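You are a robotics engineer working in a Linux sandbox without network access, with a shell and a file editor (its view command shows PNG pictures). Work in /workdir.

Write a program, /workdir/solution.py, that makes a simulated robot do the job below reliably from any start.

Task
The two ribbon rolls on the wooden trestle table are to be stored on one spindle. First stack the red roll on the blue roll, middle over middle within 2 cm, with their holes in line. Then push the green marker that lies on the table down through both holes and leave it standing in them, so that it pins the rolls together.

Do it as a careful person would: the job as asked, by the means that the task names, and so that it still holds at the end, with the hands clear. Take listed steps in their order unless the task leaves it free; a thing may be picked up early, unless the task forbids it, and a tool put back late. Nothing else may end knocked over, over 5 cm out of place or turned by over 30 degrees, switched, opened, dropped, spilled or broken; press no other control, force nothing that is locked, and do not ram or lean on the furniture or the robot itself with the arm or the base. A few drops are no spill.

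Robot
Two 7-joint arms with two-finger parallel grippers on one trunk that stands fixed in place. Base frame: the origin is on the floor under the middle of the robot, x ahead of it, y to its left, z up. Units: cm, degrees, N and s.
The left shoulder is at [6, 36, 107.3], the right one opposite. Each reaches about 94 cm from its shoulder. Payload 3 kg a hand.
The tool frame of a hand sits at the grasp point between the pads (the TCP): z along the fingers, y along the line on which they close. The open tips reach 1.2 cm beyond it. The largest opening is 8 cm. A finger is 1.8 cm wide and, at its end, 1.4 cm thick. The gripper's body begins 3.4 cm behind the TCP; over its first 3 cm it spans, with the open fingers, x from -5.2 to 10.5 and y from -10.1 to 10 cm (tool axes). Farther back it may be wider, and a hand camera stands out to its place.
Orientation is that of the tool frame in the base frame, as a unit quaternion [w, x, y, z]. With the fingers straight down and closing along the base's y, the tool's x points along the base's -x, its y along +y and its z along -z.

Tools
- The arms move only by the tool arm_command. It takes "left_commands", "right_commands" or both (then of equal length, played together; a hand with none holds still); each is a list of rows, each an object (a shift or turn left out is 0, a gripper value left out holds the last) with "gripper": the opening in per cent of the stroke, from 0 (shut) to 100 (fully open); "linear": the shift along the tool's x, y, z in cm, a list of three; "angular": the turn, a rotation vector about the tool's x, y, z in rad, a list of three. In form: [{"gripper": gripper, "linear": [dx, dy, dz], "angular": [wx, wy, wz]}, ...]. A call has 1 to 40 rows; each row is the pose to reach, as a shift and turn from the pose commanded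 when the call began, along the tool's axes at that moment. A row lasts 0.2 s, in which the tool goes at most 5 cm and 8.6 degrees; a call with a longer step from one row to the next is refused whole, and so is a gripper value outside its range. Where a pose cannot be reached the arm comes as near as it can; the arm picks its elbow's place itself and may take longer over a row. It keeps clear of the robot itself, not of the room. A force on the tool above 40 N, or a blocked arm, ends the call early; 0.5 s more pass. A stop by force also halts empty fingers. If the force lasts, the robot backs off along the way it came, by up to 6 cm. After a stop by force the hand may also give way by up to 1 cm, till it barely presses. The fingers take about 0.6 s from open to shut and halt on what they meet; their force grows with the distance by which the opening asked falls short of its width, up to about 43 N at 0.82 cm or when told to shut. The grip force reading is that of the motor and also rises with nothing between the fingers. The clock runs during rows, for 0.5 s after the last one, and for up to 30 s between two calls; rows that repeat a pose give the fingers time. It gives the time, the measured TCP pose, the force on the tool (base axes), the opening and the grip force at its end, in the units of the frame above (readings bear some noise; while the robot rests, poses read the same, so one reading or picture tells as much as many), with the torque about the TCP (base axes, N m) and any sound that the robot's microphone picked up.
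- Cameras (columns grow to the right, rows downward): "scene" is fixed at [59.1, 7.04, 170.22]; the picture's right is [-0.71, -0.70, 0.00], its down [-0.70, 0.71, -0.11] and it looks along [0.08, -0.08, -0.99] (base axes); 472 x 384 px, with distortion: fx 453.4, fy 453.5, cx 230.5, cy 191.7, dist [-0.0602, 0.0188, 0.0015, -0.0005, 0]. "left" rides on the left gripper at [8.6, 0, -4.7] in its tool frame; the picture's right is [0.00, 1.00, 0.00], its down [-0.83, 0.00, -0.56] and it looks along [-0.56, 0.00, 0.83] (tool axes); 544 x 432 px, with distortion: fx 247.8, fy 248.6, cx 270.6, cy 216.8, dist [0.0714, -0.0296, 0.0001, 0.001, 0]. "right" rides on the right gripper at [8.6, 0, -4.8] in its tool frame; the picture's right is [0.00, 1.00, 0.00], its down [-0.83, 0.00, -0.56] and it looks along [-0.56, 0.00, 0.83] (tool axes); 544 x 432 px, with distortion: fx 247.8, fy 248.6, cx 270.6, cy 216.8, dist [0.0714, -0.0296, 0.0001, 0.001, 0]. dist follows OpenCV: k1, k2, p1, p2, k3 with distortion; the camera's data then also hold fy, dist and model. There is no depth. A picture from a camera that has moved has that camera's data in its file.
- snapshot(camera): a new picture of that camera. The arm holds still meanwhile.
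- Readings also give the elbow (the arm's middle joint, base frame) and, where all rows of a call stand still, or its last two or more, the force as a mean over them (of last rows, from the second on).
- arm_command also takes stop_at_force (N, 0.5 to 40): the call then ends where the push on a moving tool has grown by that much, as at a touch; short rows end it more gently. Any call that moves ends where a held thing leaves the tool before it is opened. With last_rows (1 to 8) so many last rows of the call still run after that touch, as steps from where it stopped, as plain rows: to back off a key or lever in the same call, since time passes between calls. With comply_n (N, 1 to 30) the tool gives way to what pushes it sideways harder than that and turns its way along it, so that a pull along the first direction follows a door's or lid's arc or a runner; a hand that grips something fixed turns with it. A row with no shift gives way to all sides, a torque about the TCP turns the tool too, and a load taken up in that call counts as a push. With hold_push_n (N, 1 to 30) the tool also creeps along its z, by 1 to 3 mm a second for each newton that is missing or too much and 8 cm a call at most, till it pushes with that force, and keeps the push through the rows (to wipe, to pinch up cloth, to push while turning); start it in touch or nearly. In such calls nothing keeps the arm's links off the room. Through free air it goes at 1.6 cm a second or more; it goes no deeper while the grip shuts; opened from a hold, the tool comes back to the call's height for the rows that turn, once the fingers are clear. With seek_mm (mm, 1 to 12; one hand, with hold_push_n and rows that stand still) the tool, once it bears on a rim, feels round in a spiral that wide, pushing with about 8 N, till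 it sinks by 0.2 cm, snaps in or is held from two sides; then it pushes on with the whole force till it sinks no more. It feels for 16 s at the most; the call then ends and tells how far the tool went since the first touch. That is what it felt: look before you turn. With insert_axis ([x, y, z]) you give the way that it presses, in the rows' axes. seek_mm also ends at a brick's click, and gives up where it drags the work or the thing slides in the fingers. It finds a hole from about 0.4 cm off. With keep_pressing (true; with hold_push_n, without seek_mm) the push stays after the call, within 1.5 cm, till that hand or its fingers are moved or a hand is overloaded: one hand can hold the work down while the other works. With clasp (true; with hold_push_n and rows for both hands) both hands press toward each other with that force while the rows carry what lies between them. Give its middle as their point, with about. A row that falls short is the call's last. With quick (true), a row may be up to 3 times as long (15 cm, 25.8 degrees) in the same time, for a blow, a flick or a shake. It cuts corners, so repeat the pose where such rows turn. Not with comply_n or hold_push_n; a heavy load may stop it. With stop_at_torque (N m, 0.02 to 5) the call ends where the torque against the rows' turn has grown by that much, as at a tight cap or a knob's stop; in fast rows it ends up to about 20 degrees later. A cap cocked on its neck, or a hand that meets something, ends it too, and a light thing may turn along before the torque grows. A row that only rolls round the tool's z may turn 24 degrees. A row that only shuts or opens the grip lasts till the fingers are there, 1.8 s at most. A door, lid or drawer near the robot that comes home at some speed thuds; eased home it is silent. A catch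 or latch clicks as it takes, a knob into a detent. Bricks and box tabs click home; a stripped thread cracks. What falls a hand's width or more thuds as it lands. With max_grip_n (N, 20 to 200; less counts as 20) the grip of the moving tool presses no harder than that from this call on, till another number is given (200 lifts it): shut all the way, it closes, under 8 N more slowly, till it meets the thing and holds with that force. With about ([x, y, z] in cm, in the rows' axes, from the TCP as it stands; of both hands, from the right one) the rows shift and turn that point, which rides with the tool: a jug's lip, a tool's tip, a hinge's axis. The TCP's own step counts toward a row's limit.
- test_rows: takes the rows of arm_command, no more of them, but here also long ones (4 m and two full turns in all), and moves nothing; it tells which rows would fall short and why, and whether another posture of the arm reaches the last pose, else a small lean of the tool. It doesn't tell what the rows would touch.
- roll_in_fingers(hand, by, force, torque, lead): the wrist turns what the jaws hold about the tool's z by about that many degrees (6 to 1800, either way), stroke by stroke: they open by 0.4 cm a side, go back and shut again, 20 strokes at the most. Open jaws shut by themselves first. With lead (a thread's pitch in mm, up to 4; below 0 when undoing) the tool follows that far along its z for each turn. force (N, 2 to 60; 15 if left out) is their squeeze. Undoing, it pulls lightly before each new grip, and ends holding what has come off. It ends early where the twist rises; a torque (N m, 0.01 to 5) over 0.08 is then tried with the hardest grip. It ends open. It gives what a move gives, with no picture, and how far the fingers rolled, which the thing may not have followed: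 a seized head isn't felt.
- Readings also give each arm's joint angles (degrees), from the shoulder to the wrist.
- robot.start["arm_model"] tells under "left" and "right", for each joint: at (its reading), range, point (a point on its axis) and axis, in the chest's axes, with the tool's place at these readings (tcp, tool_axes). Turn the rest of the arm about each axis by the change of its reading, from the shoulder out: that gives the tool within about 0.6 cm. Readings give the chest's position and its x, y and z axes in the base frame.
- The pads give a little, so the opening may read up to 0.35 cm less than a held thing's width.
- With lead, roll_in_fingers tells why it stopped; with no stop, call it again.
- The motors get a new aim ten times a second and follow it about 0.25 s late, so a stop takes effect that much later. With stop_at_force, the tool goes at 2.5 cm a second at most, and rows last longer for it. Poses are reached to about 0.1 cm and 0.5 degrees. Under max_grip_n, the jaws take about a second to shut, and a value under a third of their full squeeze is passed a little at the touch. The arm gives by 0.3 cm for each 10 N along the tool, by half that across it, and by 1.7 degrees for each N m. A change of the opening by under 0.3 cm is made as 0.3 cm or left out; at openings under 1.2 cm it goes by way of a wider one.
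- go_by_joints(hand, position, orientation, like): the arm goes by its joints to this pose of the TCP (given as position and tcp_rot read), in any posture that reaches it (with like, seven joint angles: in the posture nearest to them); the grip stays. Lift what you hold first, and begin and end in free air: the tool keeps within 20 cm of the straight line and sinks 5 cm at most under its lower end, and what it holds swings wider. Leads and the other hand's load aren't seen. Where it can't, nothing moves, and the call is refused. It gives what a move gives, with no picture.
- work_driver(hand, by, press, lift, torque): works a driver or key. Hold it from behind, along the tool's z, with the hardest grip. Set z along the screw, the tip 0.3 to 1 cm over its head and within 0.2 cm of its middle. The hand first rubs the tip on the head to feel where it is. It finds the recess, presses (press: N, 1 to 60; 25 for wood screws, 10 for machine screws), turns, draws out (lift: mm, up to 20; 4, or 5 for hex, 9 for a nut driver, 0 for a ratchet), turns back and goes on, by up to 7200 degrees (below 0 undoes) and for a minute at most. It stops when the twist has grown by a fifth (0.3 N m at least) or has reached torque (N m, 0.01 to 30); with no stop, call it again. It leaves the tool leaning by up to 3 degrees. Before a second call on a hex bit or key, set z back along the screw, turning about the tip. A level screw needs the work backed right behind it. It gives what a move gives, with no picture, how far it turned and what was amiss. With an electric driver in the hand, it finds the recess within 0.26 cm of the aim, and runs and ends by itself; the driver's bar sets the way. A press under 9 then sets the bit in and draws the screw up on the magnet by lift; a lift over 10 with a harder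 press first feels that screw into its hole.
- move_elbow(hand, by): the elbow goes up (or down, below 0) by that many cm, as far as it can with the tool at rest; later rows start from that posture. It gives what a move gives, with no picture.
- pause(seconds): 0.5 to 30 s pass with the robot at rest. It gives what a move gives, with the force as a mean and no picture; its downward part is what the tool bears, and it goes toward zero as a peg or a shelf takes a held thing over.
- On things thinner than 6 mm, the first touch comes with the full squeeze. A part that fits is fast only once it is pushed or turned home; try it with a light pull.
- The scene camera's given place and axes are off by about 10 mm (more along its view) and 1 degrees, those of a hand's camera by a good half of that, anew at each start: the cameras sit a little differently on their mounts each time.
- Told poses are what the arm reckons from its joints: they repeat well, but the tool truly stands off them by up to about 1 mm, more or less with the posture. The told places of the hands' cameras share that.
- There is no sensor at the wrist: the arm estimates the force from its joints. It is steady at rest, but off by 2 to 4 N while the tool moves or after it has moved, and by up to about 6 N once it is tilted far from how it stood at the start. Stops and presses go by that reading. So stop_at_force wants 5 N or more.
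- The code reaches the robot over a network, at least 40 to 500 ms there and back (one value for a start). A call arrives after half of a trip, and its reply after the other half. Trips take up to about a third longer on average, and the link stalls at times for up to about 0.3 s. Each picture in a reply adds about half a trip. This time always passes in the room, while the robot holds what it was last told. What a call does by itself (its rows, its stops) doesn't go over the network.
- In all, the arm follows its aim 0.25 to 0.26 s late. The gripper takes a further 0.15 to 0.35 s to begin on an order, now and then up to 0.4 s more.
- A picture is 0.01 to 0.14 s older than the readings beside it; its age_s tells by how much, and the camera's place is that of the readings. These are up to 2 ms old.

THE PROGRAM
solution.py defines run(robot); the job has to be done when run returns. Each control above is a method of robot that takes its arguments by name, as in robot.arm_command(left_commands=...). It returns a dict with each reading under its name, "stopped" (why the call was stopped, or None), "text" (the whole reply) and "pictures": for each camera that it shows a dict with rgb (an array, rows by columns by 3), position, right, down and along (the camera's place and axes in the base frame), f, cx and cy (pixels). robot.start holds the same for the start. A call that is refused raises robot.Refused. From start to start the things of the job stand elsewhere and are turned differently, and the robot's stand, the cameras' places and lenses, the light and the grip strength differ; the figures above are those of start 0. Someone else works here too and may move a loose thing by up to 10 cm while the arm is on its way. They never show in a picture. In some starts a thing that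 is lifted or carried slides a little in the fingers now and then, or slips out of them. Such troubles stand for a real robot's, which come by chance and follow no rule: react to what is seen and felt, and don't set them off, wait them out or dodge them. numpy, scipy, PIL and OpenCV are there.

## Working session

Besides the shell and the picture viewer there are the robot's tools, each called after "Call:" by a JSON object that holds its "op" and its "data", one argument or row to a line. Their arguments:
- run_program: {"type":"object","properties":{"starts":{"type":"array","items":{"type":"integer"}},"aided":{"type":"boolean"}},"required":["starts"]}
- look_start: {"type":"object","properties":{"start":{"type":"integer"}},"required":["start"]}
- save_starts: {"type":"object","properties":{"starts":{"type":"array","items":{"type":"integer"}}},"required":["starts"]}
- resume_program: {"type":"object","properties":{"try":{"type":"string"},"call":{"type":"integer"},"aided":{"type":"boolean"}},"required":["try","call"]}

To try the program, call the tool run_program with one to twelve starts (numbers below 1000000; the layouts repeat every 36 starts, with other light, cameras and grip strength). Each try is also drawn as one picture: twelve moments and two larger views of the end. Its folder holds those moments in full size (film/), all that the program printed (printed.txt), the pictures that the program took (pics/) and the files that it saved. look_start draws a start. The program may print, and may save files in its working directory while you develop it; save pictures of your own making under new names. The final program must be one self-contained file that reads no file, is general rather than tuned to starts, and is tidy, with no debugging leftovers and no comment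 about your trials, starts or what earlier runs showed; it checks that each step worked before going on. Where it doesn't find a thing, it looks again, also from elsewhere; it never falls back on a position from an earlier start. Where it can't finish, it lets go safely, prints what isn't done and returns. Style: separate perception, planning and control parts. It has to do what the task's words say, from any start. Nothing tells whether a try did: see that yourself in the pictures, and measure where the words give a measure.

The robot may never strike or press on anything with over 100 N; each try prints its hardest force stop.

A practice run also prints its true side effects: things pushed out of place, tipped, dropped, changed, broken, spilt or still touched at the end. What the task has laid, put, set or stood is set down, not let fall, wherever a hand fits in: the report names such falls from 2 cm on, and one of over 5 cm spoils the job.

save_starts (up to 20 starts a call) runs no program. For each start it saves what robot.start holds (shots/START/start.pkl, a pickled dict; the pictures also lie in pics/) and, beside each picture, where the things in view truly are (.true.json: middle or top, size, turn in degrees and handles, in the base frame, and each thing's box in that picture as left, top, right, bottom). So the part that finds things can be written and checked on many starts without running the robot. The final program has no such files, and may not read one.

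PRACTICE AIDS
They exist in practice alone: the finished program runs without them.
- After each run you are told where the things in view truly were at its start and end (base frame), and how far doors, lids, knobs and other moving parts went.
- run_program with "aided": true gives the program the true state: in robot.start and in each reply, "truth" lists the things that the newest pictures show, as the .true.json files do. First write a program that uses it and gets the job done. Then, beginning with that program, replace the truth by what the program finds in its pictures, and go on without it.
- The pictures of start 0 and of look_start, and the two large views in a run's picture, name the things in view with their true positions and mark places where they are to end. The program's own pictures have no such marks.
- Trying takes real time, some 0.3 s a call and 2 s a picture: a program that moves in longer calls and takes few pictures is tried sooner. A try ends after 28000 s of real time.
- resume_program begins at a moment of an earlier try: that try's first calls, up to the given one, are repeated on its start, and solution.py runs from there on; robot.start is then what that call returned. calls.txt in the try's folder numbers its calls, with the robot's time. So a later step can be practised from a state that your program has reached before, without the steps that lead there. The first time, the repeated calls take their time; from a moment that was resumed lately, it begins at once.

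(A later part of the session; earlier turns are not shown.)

Call:
{"op": "run_program", "data": {
  "starts": [7208,7209,7210,7211,7212,7213,7214,7215,7216,7217,7218,7219]
}}

```text
start 7208: the program ran to its end; ended at 209 s after 137 calls; force stops 0; side effects: none; picture: runs/017_start7208/film.png
truly, at the start (base frame, cm): ribbon roll middle [66.2, 14.5, 77.2], turned 102.0 degrees; ribbon roll middle [64.2, -10.9, 77.2], turned 175.0 degrees; marker middle [75.1, -13.6, 76.7], turned -40.0 degrees; trestle table drawer middle [76.6, 7.2, 65.8], slid to 0.0 (shut 0.0, open 33.6); tissue middle [80.5, 43.0, 82.8], its own corners [[74.9, 50.6, 82.8], [76.2, 34.6, 82.8], [86.2, 35.5, 82.8], [84.8, 51.4, 82.8]], 100% lying open; tissue box middle [80.5, 43.0, 79.4], turned -89.0 degrees; duct tape roll middle [94.1, 39.2, 88.8], turned 1.0 degrees
truly, at the end (base frame, cm): ribbon roll middle [64.2, -11.0, 79.6], turned 72.0 degrees; ribbon roll middle [64.2, -10.9, 77.2], turned 175.0 degrees; marker middle [64.2, -10.8, 82.9], turned 168.0 degrees
truly, parts that move: trestle table drawer slides from 0 (shut) to 336 (open) mm: 0 at the start, 0 to 0 on the way, 0 at the end; cassette radio tuning dial turns from 0 (shut) to 270 (open) degrees: 40 at the start, 40 to 40 on the way, 40 at the end; cassette radio volume dial turns from 0 (shut) to 240 (open) degrees: 0 at the start, 0 to 0 on the way, 0 at the end; cassette radio cassette door turns from 0 (shut) to 48 (open) degrees: 0 at the start, 0 to 0 on the way, 0 at the end
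Setback: the marker is not where it was.
Setback: the marker slipped out of the fingers.
Done: the red roll lies on the blue one, and the marker stands in both holes.

start 7209: the program ran to its end; ended at 232 s after 153 calls; force stops 0; side effects: none; picture: runs/017_start7209/film.png
truly, at the start (base frame, cm): ribbon roll middle [85.8, 13.8, 77.2], turned 137.0 degrees; ribbon roll middle [61.8, -18.5, 77.2], turned 141.0 degrees; marker middle [76.0, -17.3, 76.7], turned -122.0 degrees; tissue middle [77.1, 36.3, 82.8], its own corners [[72.0, 44.2, 82.8], [72.3, 28.2, 82.8], [82.3, 28.4, 82.8], [81.9, 44.4, 82.8]], 100% lying open; duct tape roll middle [90.4, 31.6, 88.8], turned -3.0 degrees; tissue box middle [77.1, 36.3, 79.4], turned -93.0 degrees; trestle table drawer middle [71.0, 0.8, 65.8], slid to 0.0 (shut 0.0, open 33.6)
truly, at the end (base frame, cm): ribbon roll middle [61.8, -18.5, 79.6], turned 62.0 degrees; ribbon roll middle [61.8, -18.5, 77.2], turned 141.0 degrees; marker middle [61.7, -18.7, 82.9], turned 136.0 degrees; tissue middle [77.1, 36.3, 82.8], its own corners [[72.0, 44.2, 82.8], [72.3, 28.2, 82.8], [82.3, 28.4, 82.8], [81.9, 44.4, 82.8]], 100% lying open
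truly, parts that move: trestle table drawer slides from 0 (shut) to 336 (open) mm: 0 at the start, 0 to 0 on the way, 0 at the end; cassette radio rewind key slides from 0 (shut) to 4 (open) mm: -0 at the start, -0 to -0 on the way, -0 at the end; cassette radio play key slides from 0 (shut) to 4 (open) mm: -0 at the start, -0 to -0 on the way, -0 at the end; cassette radio forward key slides from 0 (shut) to 4 (open) mm: -0 at the start, -0 to -0 on the way, -0 at the end; cassette radio stop key slides from 0 (shut) to 4 (open) mm: -0 at the start, -0 to -0 on the way, -0 at the end; cassette radio eject key slides from 0 (shut) to 4 (open) mm: -0 at the start, -0 to -0 on the way, -0 at the end; cassette radio mode switch slides from 0 (shut) to 36 (open) mm: 0 at the start, 0 to 0 on the way, 0 at the end; cassette radio tuning dial turns from 0 (shut) to 270 (open) degrees: 40 at the start, 40 to 40 on the way, 40 at the end
Setback: the marker is not where it was.
Setback: the marker has shifted in the fingers.
Setback: the marker has shifted in the fingers.
Done: the red roll lies on the blue one, and the marker stands in both holes.

start 7210: the program ran to its end; ended at 134 s after 85 calls; force stops 0; side effects: none; picture: runs/017_start7210/film.png
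truly, at the start (base frame, cm): ribbon roll middle [63.5, 23.9, 77.2], turned -81.0 degrees; ribbon roll middle [90.6, 16.5, 77.2], turned 93.0 degrees; marker middle [64.1, -4.6, 76.7], turned -37.0 degrees; tissue middle [78.0, 45.8, 82.8], its own corners [[71.9, 53.0, 82.8], [74.2, 37.2, 82.8], [84.1, 38.6, 82.8], [81.8, 54.4, 82.8]], 100% lying open; tissue box middle [78.0, 45.8, 79.4], turned -86.0 degrees
truly, at the end (base frame, cm): ribbon roll middle [90.6, 16.4, 79.6], turned -66.0 degrees; ribbon roll middle [90.6, 16.5, 77.2], turned 93.0 degrees; marker middle [90.6, 16.4, 82.9], turned -69.0 degrees
truly, parts that move: cassette radio rewind key slides from 0 (shut) to 4 (open) mm: -0 at the start, -0 to -0 on the way, -0 at the end; trestle table drawer slides from 0 (shut) to 336 (open) mm: 0 at the start, 0 to 0 on the way, 0 at the end; cassette radio cassette door turns from 0 (shut) to 48 (open) degrees: 0 at the start, 0 to 0 on the way, 0 at the end; cassette radio play key slides from 0 (shut) to 4 (open) mm: -0 at the start, -0 to -0 on the way, -0 at the end; cassette radio forward key slides from 0 (shut) to 4 (open) mm: -0 at the start, -0 to -0 on the way, -0 at the end; cassette radio mode switch slides from 0 (shut) to 36 (open) mm: 0 at the start, 0 to 0 on the way, 0 at the end; cassette radio stop key slides from 0 (shut) to 4 (open) mm: -0 at the start, -0 to -0 on the way, -0 at the end; cassette radio eject key slides from 0 (shut) to 4 (open) mm: -0 at the start, -0 to -0 on the way, -0 at the end
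Done: the red roll lies on the blue one, and the marker stands in both holes.

start 7211: the program ran to its end; ended at 108 s after 72 calls; force stops 0; side effects: none; picture: runs/017_start7211/film.png
truly, at the start (base frame, cm): ribbon roll middle [62.2, 23.4, 77.2], turned -44.0 degrees; ribbon roll middle [70.0, 4.4, 77.2], turned -141.0 degrees; marker middle [85.7, -0.3, 76.7], turned 41.0 degrees; tissue middle [74.3, 44.7, 82.8], its own corners [[68.0, 51.7, 82.8], [70.8, 36.0, 82.8], [80.7, 37.7, 82.8], [77.9, 53.5, 82.8]], 100% lying open; tissue box middle [74.3, 44.7, 79.4], turned -84.0 degrees; duct tape roll middle [88.2, 42.2, 88.8], turned 6.0 degrees; webcam middle [86.7, 51.8, 88.6], turned -54.0 degrees; cable box middle [87.7, 46.6, 81.6], turned -84.0 degrees
truly, at the end (base frame, cm): ribbon roll middle [70.0, 4.3, 79.6], turned -59.0 degrees; ribbon roll middle [70.0, 4.4, 77.2], turned -141.0 degrees; marker middle [70.0, 4.3, 82.9], turned 166.0 degrees; tissue middle [74.3, 44.7, 82.8], its own corners [[68.0, 51.7, 82.8], [70.8, 36.0, 82.8], [80.7, 37.7, 82.8], [77.9, 53.5, 82.8]], 100% lying open; tissue box middle [74.3, 44.7, 79.4], turned -84.0 degrees
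truly, parts that move: trestle table drawer slides from 0 (shut) to 336 (open) mm: 0 at the start, 0 to 0 on the way, 0 at the end; cassette radio cassette door turns from 0 (shut) to 48 (open) degrees: 0 at the start, 0 to 0 on the way, 0 at the end; cassette radio volume dial turns from 0 (shut) to 240 (open) degrees: 0 at the start, 0 to 0 on the way, 0 at the end; cassette radio tuning dial turns from 0 (shut) to 270 (open) degrees: 40 at the start, 40 to 40 on the way, 40 at the end; cassette radio play key slides from 0 (shut) to 4 (open) mm: -0 at the start, -0 to -0 on the way, -0 at the end; cassette radio rewind key slides from 0 (shut) to 4 (open) mm: -0 at the start, -0 to -0 on the way, -0 at the end; cassette radio forward key slides from 0 (shut) to 4 (open) mm: -0 at the start, -0 to -0 on the way, -0 at the end; cassette radio stop key slides from 0 (shut) to 4 (open) mm: -0 at the start, -0 to -0 on the way, -0 at the end
Done: the red roll lies on the blue one, and the marker stands in both holes.

start 7212: the program ran to its end; ended at 220 s after 134 calls; force stops 0; side effects: none; picture: runs/017_start7212/film.png
truly, at the start (base frame, cm): ribbon roll middle [72.6, 29.1, 77.2], turned -96.0 degrees; ribbon roll middle [85.7, -7.7, 77.2], turned -6.0 degrees; marker middle [63.4, -2.2, 76.7], turned 47.0 degrees; tissue middle [73.4, 46.1, 82.8], its own corners [[67.1, 53.1, 82.8], [69.8, 37.4, 82.8], [79.7, 39.1, 82.8], [76.9, 54.8, 82.8]], 100% lying open; tissue box middle [73.4, 46.1, 79.4], turned -84.0 degrees; duct tape roll middle [87.2, 43.5, 88.8], turned 6.0 degrees; webcam middle [85.7, 53.1, 88.6], turned -54.0 degrees; cable box middle [86.8, 48.0, 81.6], turned -84.0 degrees; wooden box middle [86.8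, 48.0, 81.7], turned -84.0 degrees; ballpoint pen middle [98.0, 33.3, 83.4], turned 10.0 degrees; trestle table drawer middle [72.7, 10.1, 65.8], slid to 0.0 (shut 0.0, open 33.6)
truly, at the end (base frame, cm): ribbon roll middle [85.7, -7.7, 79.6], turned -140.0 degrees; ribbon roll middle [85.7, -7.7, 77.2], turned -6.0 degrees; marker middle [85.9, -8.0, 82.9], turned -60.0 degrees; tissue middle [73.4, 46.1, 82.8], its own corners [[67.1, 53.1, 82.8], [69.8, 37.4, 82.8], [79.7, 39.1, 82.8], [76.9, 54.8, 82.8]], 100% lying open; tissue box middle [73.4, 46.1, 79.4], turned -84.0 degrees
truly, parts that move: trestle table drawer slides from 0 (shut) to 336 (open) mm: 0 at the start, 0 to 0 on the way, 0 at the end; cassette radio rewind key slides from 0 (shut) to 4 (open) mm: -0 at the start, -0 to -0 on the way, -0 at the end; cassette radio play key slides from 0 (shut) to 4 (open) mm: -0 at the start, -0 to -0 on the way, -0 at the end; cassette radio cassette door turns from 0 (shut) to 48 (open) degrees: 0 at the start, 0 to 0 on the way, 0 at the end; cassette radio volume dial turns from 0 (shut) to 240 (open) degrees: 0 at the start, 0 to 0 on the way, 0 at the end; cassette radio tuning dial turns from 0 (shut) to 270 (open) degrees: 40 at the start, 40 to 40 on the way, 40 at the end; cassette radio eject key slides from 0 (shut) to 4 (open) mm: -0 at the start, -0 to -0 on the way, -0 at the end; cassette radio stop key slides from 0 (shut) to 4 (open) mm: -0 at the start, -0 to -0 on the way, -0 at the end
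Setback: the marker is not where it was.
Done: the red roll lies on the blue one, and the marker stands in both holes.

start 7213: the program ran to its end; ended at 136 s after 83 calls; force stops 0; side effects: none; picture: runs/017_start7213/film.png
truly, at the start (base frame, cm): ribbon roll middle [69.1, 20.5, 77.2], turned -128.0 degrees; ribbon roll middle [73.5, -13.1, 77.2], turned 121.0 degrees; marker middle [63.1, -5.8, 76.7], turned 149.0 degrees; tissue middle [81.4, 37.3, 82.8], its own corners [[76.4, 45.3, 82.8], [76.4, 29.3, 82.8], [86.4, 29.3, 82.8], [86.4, 45.3, 82.8]], 100% lying open; tissue box middle [81.4, 37.3, 79.4], turned -94.0 degrees
truly, at the end (base frame, cm): ribbon roll middle [73.5, -13.2, 79.6], turned -149.0 degrees; ribbon roll middle [73.5, -13.1, 77.2], turned 121.0 degrees; marker middle [73.4, -13.6, 82.9], turned 136.0 degrees
truly, parts that move: trestle table drawer slides from 0 (shut) to 336 (open) mm: 0 at the start, 0 to 0 on the way, 0 at the end; cassette radio cassette door turns from 0 (shut) to 48 (open) degrees: 0 at the start, 0 to 0 on the way, 0 at the end; cassette radio volume dial turns from 0 (shut) to 240 (open) degrees: 0 at the start, 0 to 0 on the way, 0 at the end; cassette radio tuning dial turns from 0 (shut) to 270 (open) degrees: 40 at the start, 40 to 40 on the way, 40 at the end; cassette radio eject key slides from 0 (shut) to 4 (open) mm: -0 at the start, -0 to -0 on the way, -0 at the end; cassette radio stop key slides from 0 (shut) to 4 (open) mm: -0 at the start, -0 to -0 on the way, -0 at the end; cassette radio forward key slides from 0 (shut) to 4 (open) mm: -0 at the start, -0 to -0 on the way, -0 at the end
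Done: the red roll lies on the blue one, and the marker stands in both holes.

start 7214: the program ran to its end; ended at 114 s after 76 calls; force stops 0; side effects: none; picture: runs/017_start7214/film.png
truly, at the start (base frame, cm): ribbon roll middle [59.6, 13.1, 77.2], turned 153.0 degrees; ribbon roll middle [80.6, 10.1, 77.2], turned -107.0 degrees; marker middle [77.9, -10.8, 76.7], turned 61.0 degrees; tissue middle [75.7, 43.3, 82.8], its own corners [[70.1, 50.9, 82.8], [71.3, 34.9, 82.8], [81.3, 35.7, 82.8], [80.1, 51.6, 82.8]], 100% lying open; tissue box middle [75.7, 43.3, 79.4], turned -90.0 degrees; duct tape roll middle [89.2, 39.3, 88.8], turned 0.0 degrees; webcam middle [88.7, 49.0, 88.6], turned -60.0 degrees; cable box middle [89.2, 43.8, 81.6], turned -90.0 degrees; wooden box middle [89.2, 43.8, 81.7], turned -90.0 degrees
truly, at the end (base frame, cm): ribbon roll middle [80.6, 10.1, 79.6], turned 153.0 degrees; ribbon roll middle [80.6, 10.1, 77.2], turned -107.0 degrees; marker middle [80.7, 10.1, 82.9], turned -135.0 degrees; tissue middle [75.7, 43.3, 82.8], its own corners [[70.1, 50.9, 82.8], [71.3, 34.9, 82.8], [81.3, 35.7, 82.8], [80.1, 51.6, 82.8]], 100% lying open
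truly, parts that move: cassette radio rewind key slides from 0 (shut) to 4 (open) mm: -0 at the start, -0 to -0 on the way, -0 at the end; cassette radio play key slides from 0 (shut) to 4 (open) mm: -0 at the start, -0 to -0 on the way, -0 at the end; trestle table drawer slides from 0 (shut) to 336 (open) mm: 0 at the start, 0 to 0 on the way, 0 at the end; cassette radio cassette door turns from 0 (shut) to 48 (open) degrees: 0 at the start, 0 to 0 on the way, 0 at the end; cassette radio forward key slides from 0 (shut) to 4 (open) mm: -0 at the start, -0 to -0 on the way, -0 at the end; cassette radio volume dial turns from 0 (shut) to 240 (open) degrees: 0 at the start, 0 to 0 on the way, 0 at the end; cassette radio tuning dial turns from 0 (shut) to 270 (open) degrees: 40 at the start, 40 to 40 on the way, 40 at the end; cassette radio stop key slides from 0 (shut) to 4 (open) mm: -0 at the start, -0 to -0 on the way, -0 at the end
Done: the red roll lies on the blue one, and the marker stands in both holes.

start 7215: the program ran to its end; ended at 161 s after 107 calls; force stops 0; side effects: none; picture: runs/017_start7215/film.png
truly, at the start (base frame, cm): ribbon roll middle [59.2, 25.1, 77.2], turned 42.0 degrees; ribbon roll middle [72.3, 13.5, 77.2], turned -35.0 degrees; marker middle [60.2, -3.0, 76.7], turned 13.0 degrees; tissue middle [76.5, 46.7, 82.8], its own corners [[70.7, 54.1, 82.8], [72.5, 38.2, 82.8], [82.4, 39.3, 82.8], [80.6, 55.2, 82.8]], 100% lying open
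truly, at the end (base frame, cm): ribbon roll middle [72.3, 13.5, 79.6], turned 42.0 degrees; ribbon roll middle [72.3, 13.5, 77.2], turned -35.0 degrees; marker middle [72.3, 13.5, 82.9], turned 15.0 degrees; tissue middle [76.5, 46.7, 82.8], its own corners [[70.7, 54.1, 82.8], [72.5, 38.2, 82.8], [82.4, 39.3, 82.8], [80.6, 55.2, 82.8]], 100% lying open
truly, parts that move: trestle table drawer slides from 0 (shut) to 336 (open) mm: 0 at the start, 0 to 0 on the way, 0 at the end; cassette radio cassette door turns from 0 (shut) to 48 (open) degrees: 0 at the start, 0 to 0 on the way, 0 at the end; cassette radio volume dial turns from 0 (shut) to 240 (open) degrees: 0 at the start, 0 to 0 on the way, 0 at the end; cassette radio rewind key slides from 0 (shut) to 4 (open) mm: -0 at the start, -0 to -0 on the way, -0 at the end; cassette radio play key slides from 0 (shut) to 4 (open) mm: -0 at the start, -0 to -0 on the way, -0 at the end; cassette radio forward key slides from 0 (shut) to 4 (open) mm: -0 at the start, -0 to -0 on the way, -0 at the end; cassette radio stop key slides from 0 (shut) to 4 (open) mm: -0 at the start, -0 to -0 on the way, -0 at the end
Done: the red roll lies on the blue one, and the marker stands in both holes.

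start 7216: the program ran to its end; ended at 168 s after 111 calls; force stops 0; side effects: none; picture: runs/017_start7216/film.png
truly, at the start (base frame, cm): ribbon roll middle [81.8, 16.3, 77.2], turned 177.0 degrees; ribbon roll middle [62.5, 5.4, 77.2], turned 48.0 degrees; marker middle [82.0, 5.0, 76.7], turned 39.0 degrees; tissue middle [74.1, 46.7, 82.8], its own corners [[68.1, 54.0, 82.8], [70.2, 38.1, 82.8], [80.1, 39.4, 82.8], [78.0, 55.2, 82.8]], 100% lying open; tissue box middle [74.1, 46.7, 79.4], turned -87.0 degrees; duct tape roll middle [87.8, 43.5, 88.8], turned 3.0 degrees
truly, at the end (base frame, cm): ribbon roll middle [62.6, 5.4, 79.6], turned -176.0 degrees; ribbon roll middle [62.5, 5.4, 77.2], turned 48.0 degrees; marker middle [62.5, 5.2, 82.9], turned 79.0 degrees; tissue middle [74.1, 46.7, 82.8], its own corners [[68.1, 54.0, 82.8], [70.2, 38.1, 82.8], [80.1, 39.4, 82.8], [78.0, 55.2, 82.8]], 100% lying open
truly, parts that move: cassette radio rewind key slides from 0 (shut) to 4 (open) mm: -0 at the start, -0 to -0 on the way, -0 at the end; trestle table drawer slides from 0 (shut) to 336 (open) mm: 0 at the start, 0 to 0 on the way, 0 at the end; cassette radio tuning dial turns from 0 (shut) to 270 (open) degrees: 40 at the start, 40 to 40 on the way, 40 at the end; cassette radio cassette door turns from 0 (shut) to 48 (open) degrees: 0 at the start, 0 to 0 on the way, 0 at the end; cassette radio volume dial turns from 0 (shut) to 240 (open) degrees: 0 at the start, 0 to 0 on the way, 0 at the end; cassette radio play key slides from 0 (shut) to 4 (open) mm: -0 at the start, -0 to -0 on the way, -0 at the end; cassette radio forward key slides from 0 (shut) to 4 (open) mm: -0 at the start, -0 to -0 on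 the way, -0 at the end; cassette radio stop key slides from 0 (shut) to 4 (open) mm: -0 at the start, -0 to -0 on the way, -0 at the end
Setback: the marker is not where it was.
Setback: the marker slipped out of the fingers.
Done: the red roll lies on the blue one, and the marker stands in both holes.

start 7217: the program ran to its end; ended at 200 s after 110 calls; force stops 0; side effects: none; picture: runs/017_start7217/film.png
truly, at the start (base frame, cm): ribbon roll middle [84.9, 9.0, 77.2], turned -123.0 degrees; ribbon roll middle [79.5, -8.3, 77.2], turned -31.0 degrees; marker middle [72.1, -18.9, 76.7], turned 110.0 degrees; tissue middle [75.4, 39.3, 82.8], its own corners [[69.6, 46.8, 82.8], [71.2, 30.8, 82.8], [81.1, 31.8, 82.8], [79.6, 47.7, 82.8]], 100% lying open; duct tape roll middle [89.0, 35.6, 88.8], turned 1.0 degrees; tissue box middle [75.4, 39.3, 79.4], turned -89.0 degrees; webcam middle [88.2, 45.3, 88.6], turned -59.0 degrees; cable box middle [88.9, 40.1, 81.6], turned -89.0 degrees; wooden box middle [88.9, 40.1, 81.7], turned -89.0 degrees; ballpoint pen middle [99.0, 24.6, 83.4], turned 5.0 degrees; ballpoint pen middle [100.5, 27.5, 83.4], turned 2.0 degrees; marker middle [101.4, 25.7, 83.3], turned 5.0 degrees; book middle [101.5, 40.5, 90.0], turned -89.0 degrees; ballpoint pen middle [103.0, 22.4, 83.4], turned 2.0 degrees
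truly, at the end (base frame, cm): ribbon roll middle [79.6, -8.4, 79.6], turned -138.0 degrees; ribbon roll middle [79.5, -8.3, 77.2], turned -31.0 degrees; marker middle [79.6, -8.1, 82.9], turned -4.0 degrees; tissue middle [75.4, 39.3, 82.8], its own corners [[69.6, 46.8, 82.8], [71.2, 30.8, 82.8], [81.1, 31.8, 82.8], [79.6, 47.7, 82.8]], 100% lying open; tissue box middle [75.4, 39.3, 79.4], turned -89.0 degrees
truly, parts that move: cassette radio rewind key slides from 0 (shut) to 4 (open) mm: -0 at the start, -0 to -0 on the way, -0 at the end; cassette radio play key slides from 0 (shut) to 4 (open) mm: -0 at the start, -0 to -0 on the way, -0 at the end; cassette radio mode switch slides from 0 (shut) to 36 (open) mm: 0 at the start, 0 to 0 on the way, 0 at the end; cassette radio forward key slides from 0 (shut) to 4 (open) mm: -0 at the start, -0 to -0 on the way, -0 at the end; cassette radio stop key slides from 0 (shut) to 4 (open) mm: -0 at the start, -0 to -0 on the way, -0 at the end; cassette radio eject key slides from 0 (shut) to 4 (open) mm: -0 at the start, -0 to -0 on the way, -0 at the end; cassette radio tuning dial turns from 0 (shut) to 270 (open) degrees: 40 at the start, 40 to 40 on the way, 40 at the end; cassette radio aerial turns from 0 (shut) to 88 (open) degrees: 2 at the start, 2 to 2 on the way, 2 at the end
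Done: the red roll lies on the blue one, and the marker stands in both holes.

start 7218: the program ran to its end; ended at 146 s after 85 calls; force stops 0; side effects: none; picture: runs/017_start7218/film.png
truly, at the start (base frame, cm): ribbon roll middle [86.6, 32.4, 77.2], turned -42.0 degrees; ribbon roll middle [65.8, 10.3, 77.2], turned -154.0 degrees; marker middle [71.9, -5.3, 76.7], turned -113.0 degrees; tissue middle [74.5, 49.1, 82.8], its own corners [[68.2, 56.1, 82.8], [70.9, 40.3, 82.8], [80.8, 42.0, 82.8], [78.1, 57.8, 82.8]], 100% lying open
truly, at the end (base frame, cm): ribbon roll middle [65.8, 10.3, 79.6], turned -57.0 degrees; ribbon roll middle [65.8, 10.3, 77.2], turned -154.0 degrees; marker middle [65.8, 10.1, 82.9], turned -56.0 degrees; tissue middle [74.5, 49.1, 82.8], its own corners [[68.2, 56.1, 82.8], [70.9, 40.3, 82.8], [80.8, 42.0, 82.8], [78.1, 57.8, 82.8]], 100% lying open
truly, parts that move: cassette radio rewind key slides from 0 (shut) to 4 (open) mm: -0 at the start, -0 to -0 on the way, -0 at the end; cassette radio play key slides from 0 (shut) to 4 (open) mm: -0 at the start, -0 to -0 on the way, -0 at the end; cassette radio forward key slides from 0 (shut) to 4 (open) mm: -0 at the start, -0 to -0 on the way, -0 at the end; trestle table drawer slides from 0 (shut) to 336 (open) mm: 0 at the start, 0 to 0 on the way, 0 at the end; cassette radio cassette door turns from 0 (shut) to 48 (open) degrees: 0 at the start, 0 to 0 on the way, 0 at the end; cassette radio volume dial turns from 0 (shut) to 240 (open) degrees: 0 at the start, 0 to 0 on the way, 0 at the end; cassette radio tuning dial turns from 0 (shut) to 270 (open) degrees: 40 at the start, 40 to 40 on the way, 40 at the end; cassette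 radio eject key slides from 0 (shut) to 4 (open) mm: -0 at the start, -0 to -0 on the way, -0 at the end
Setback: the marker is not where it was.
Done: the red roll lies on the blue one, and the marker stands in both holes.

start 7219: the program ran to its end; ended at 179 s after 112 calls; force stops 0; side effects: none; picture: runs/017_start7219/film.png
truly, at the start (base frame, cm): ribbon roll middle [90.5, 8.4, 77.2], turned -112.0 degrees; ribbon roll middle [66.3, -1.4, 77.2], turned -43.0 degrees; marker middle [82.3, -10.4, 76.7], turned 156.0 degrees
truly, at the end (base frame, cm): ribbon roll middle [66.3, -1.3, 79.6], turned -37.0 degrees; ribbon roll middle [66.3, -1.4, 77.2], turned -43.0 degrees; marker middle [66.4, -1.5, 82.9], turned 14.0 degrees
truly, parts that move: trestle table drawer slides from 0 (shut) to 336 (open) mm: 0 at the start, 0 to 0 on the way, 0 at the end; cassette radio cassette door turns from 0 (shut) to 48 (open) degrees: 0 at the start, 0 to 0 on the way, 0 at the end; cassette radio tuning dial turns from 0 (shut) to 270 (open) degrees: 40 at the start, 40 to 40 on the way, 40 at the end; cassette radio volume dial turns from 0 (shut) to 240 (open) degrees: 0 at the start, 0 to 0 on the way, 0 at the end
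Done: the red roll lies on the blue one, and the marker stands in both holes.
```

View /workdir/runs/017_start7216/film.png

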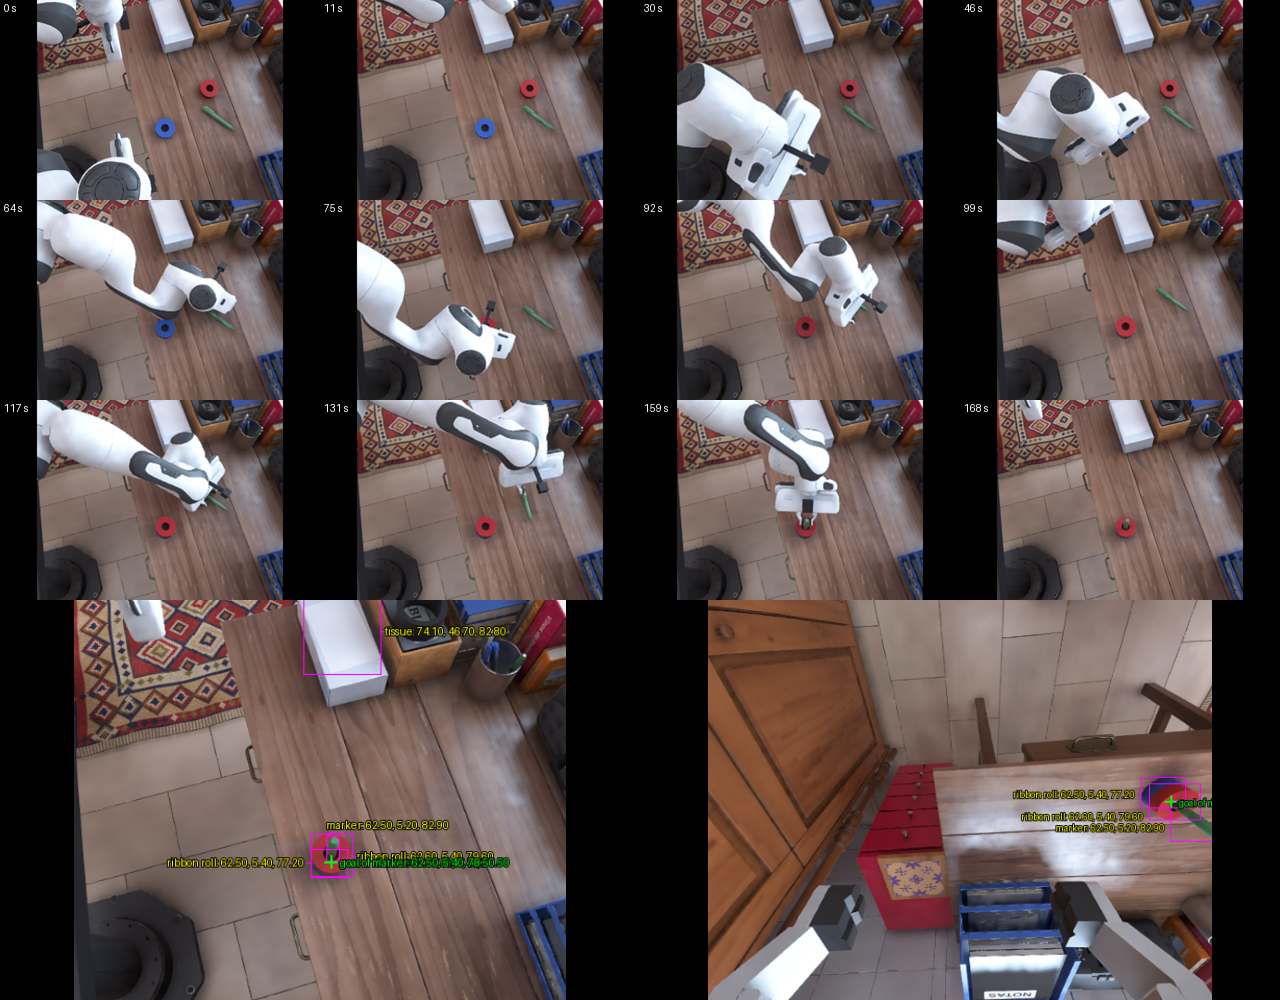

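View /workdir/runs/017_start7213/film.png

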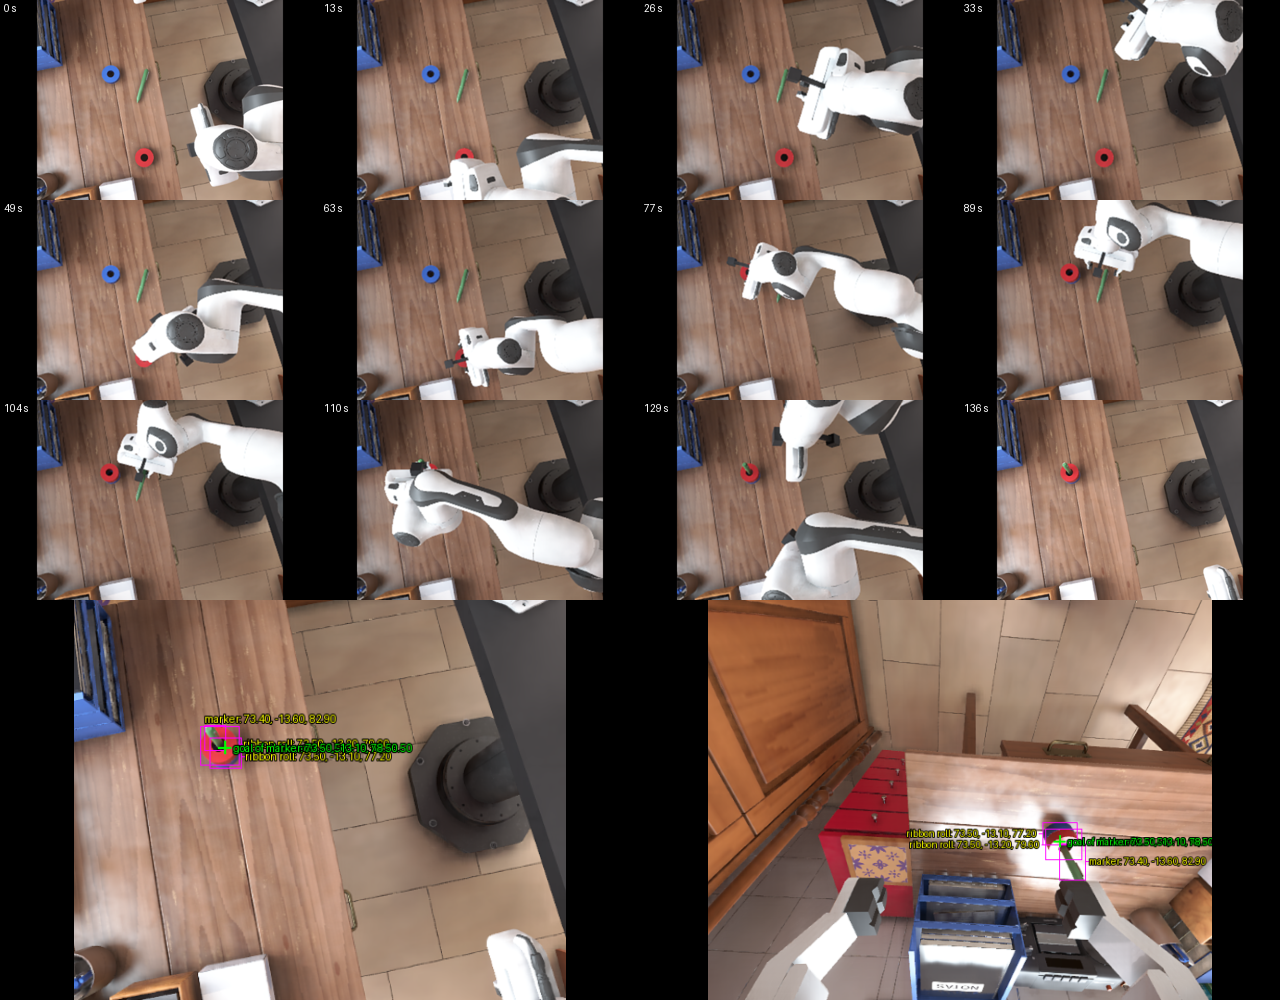

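```bash
cd /workdir; md5sum solution.py; python3 -m py_compile solution.py && echo compiles; grep -nE "open\(|truth|pickle|imwrite|np\.load|np\.save" solution.py; echo ---; for d in runs/015_* runs/016_* runs/017_*; do s=$(grep -h "Setback" $d/printed.txt | sort | uniq -c | tr '\n' ';'); echo "$d: $(grep -c '^Done' $d/printed.txt) $s"; done; echo ---; cat runs/01[567]_*/printed.txt | sort | uniq -c; for k in "slipped out" "not where" "shifted"; do echo "$k: $(grep -l "$k" runs/01[567]_*/printed.txt | wc -l) tries"; done
```

```text
d04a0ab55cf3a6d3dfe2a23da35615e8  solution.py
compiles
---
runs/015_start1100: 1 
runs/015_start1101: 1       1 Setback: the marker slipped out of the fingers.;
runs/015_start1102: 1 
runs/015_start1103: 1 
runs/015_start1104: 1 
runs/015_start1105: 1 
runs/015_start1106: 1       1 Setback: the marker slipped out of the fingers.;
runs/015_start1107: 1 
runs/015_start1108: 1       1 Setback: the marker is not where it was.;
runs/015_start1109: 1 
runs/015_start1110: 1 
runs/015_start1112: 1       1 Setback: the marker is not where it was.;
runs/016_start7200: 1       2 Setback: the marker slipped out of the fingers.;
runs/016_start7201: 1 
runs/016_start7202: 1 
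runs/016_start7203: 1 
runs/016_start7204: 1       1 Setback: the marker is not where it was.;
runs/016_start7205: 1       1 Setback: the marker is not where it was.;
runs/016_start7206: 1 
runs/016_start7207: 1 
runs/016_start7231: 1 
runs/016_start7233: 1       1 Setback: the marker is not where it was.;
runs/016_start7234: 1       3 Setback: the marker slipped out of the fingers.;
runs/016_start7235: 1       2 Setback: the marker is not where it was.;      1 Setback: the marker slipped out of the fingers.;
runs/017_start7208: 1       1 Setback: the marker is not where it was.;      1 Setback: the marker slipped out of the fingers.;
runs/017_start7209: 1       2 Setback: the marker has shifted in the fingers.;      1 Setback: the marker is not where it was.;
runs/017_start7210: 1 
runs/017_start7211: 1 
runs/017_start7212: 1       1 Setback: the marker is not where it was.;
runs/017_start7213: 1 
runs/017_start7214: 1 
runs/017_start7215: 1 
runs/017_start7216: 1       1 Setback: the marker is not where it was.;      1 Setback: the marker slipped out of the fingers.;
runs/017_start7217: 1 
runs/017_start7218: 1       1 Setback: the marker is not where it was.;
runs/017_start7219: 1 
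---
     36 Done: the red roll lies on the blue one, and the marker stands in both holes.
      2 Setback: the marker has shifted in the fingers.
     12 Setback: the marker is not where it was.
     10 Setback: the marker slipped out of the fingers.
slipped out: 7 tries
not where: 11 tries
shifted: 1 tries
```

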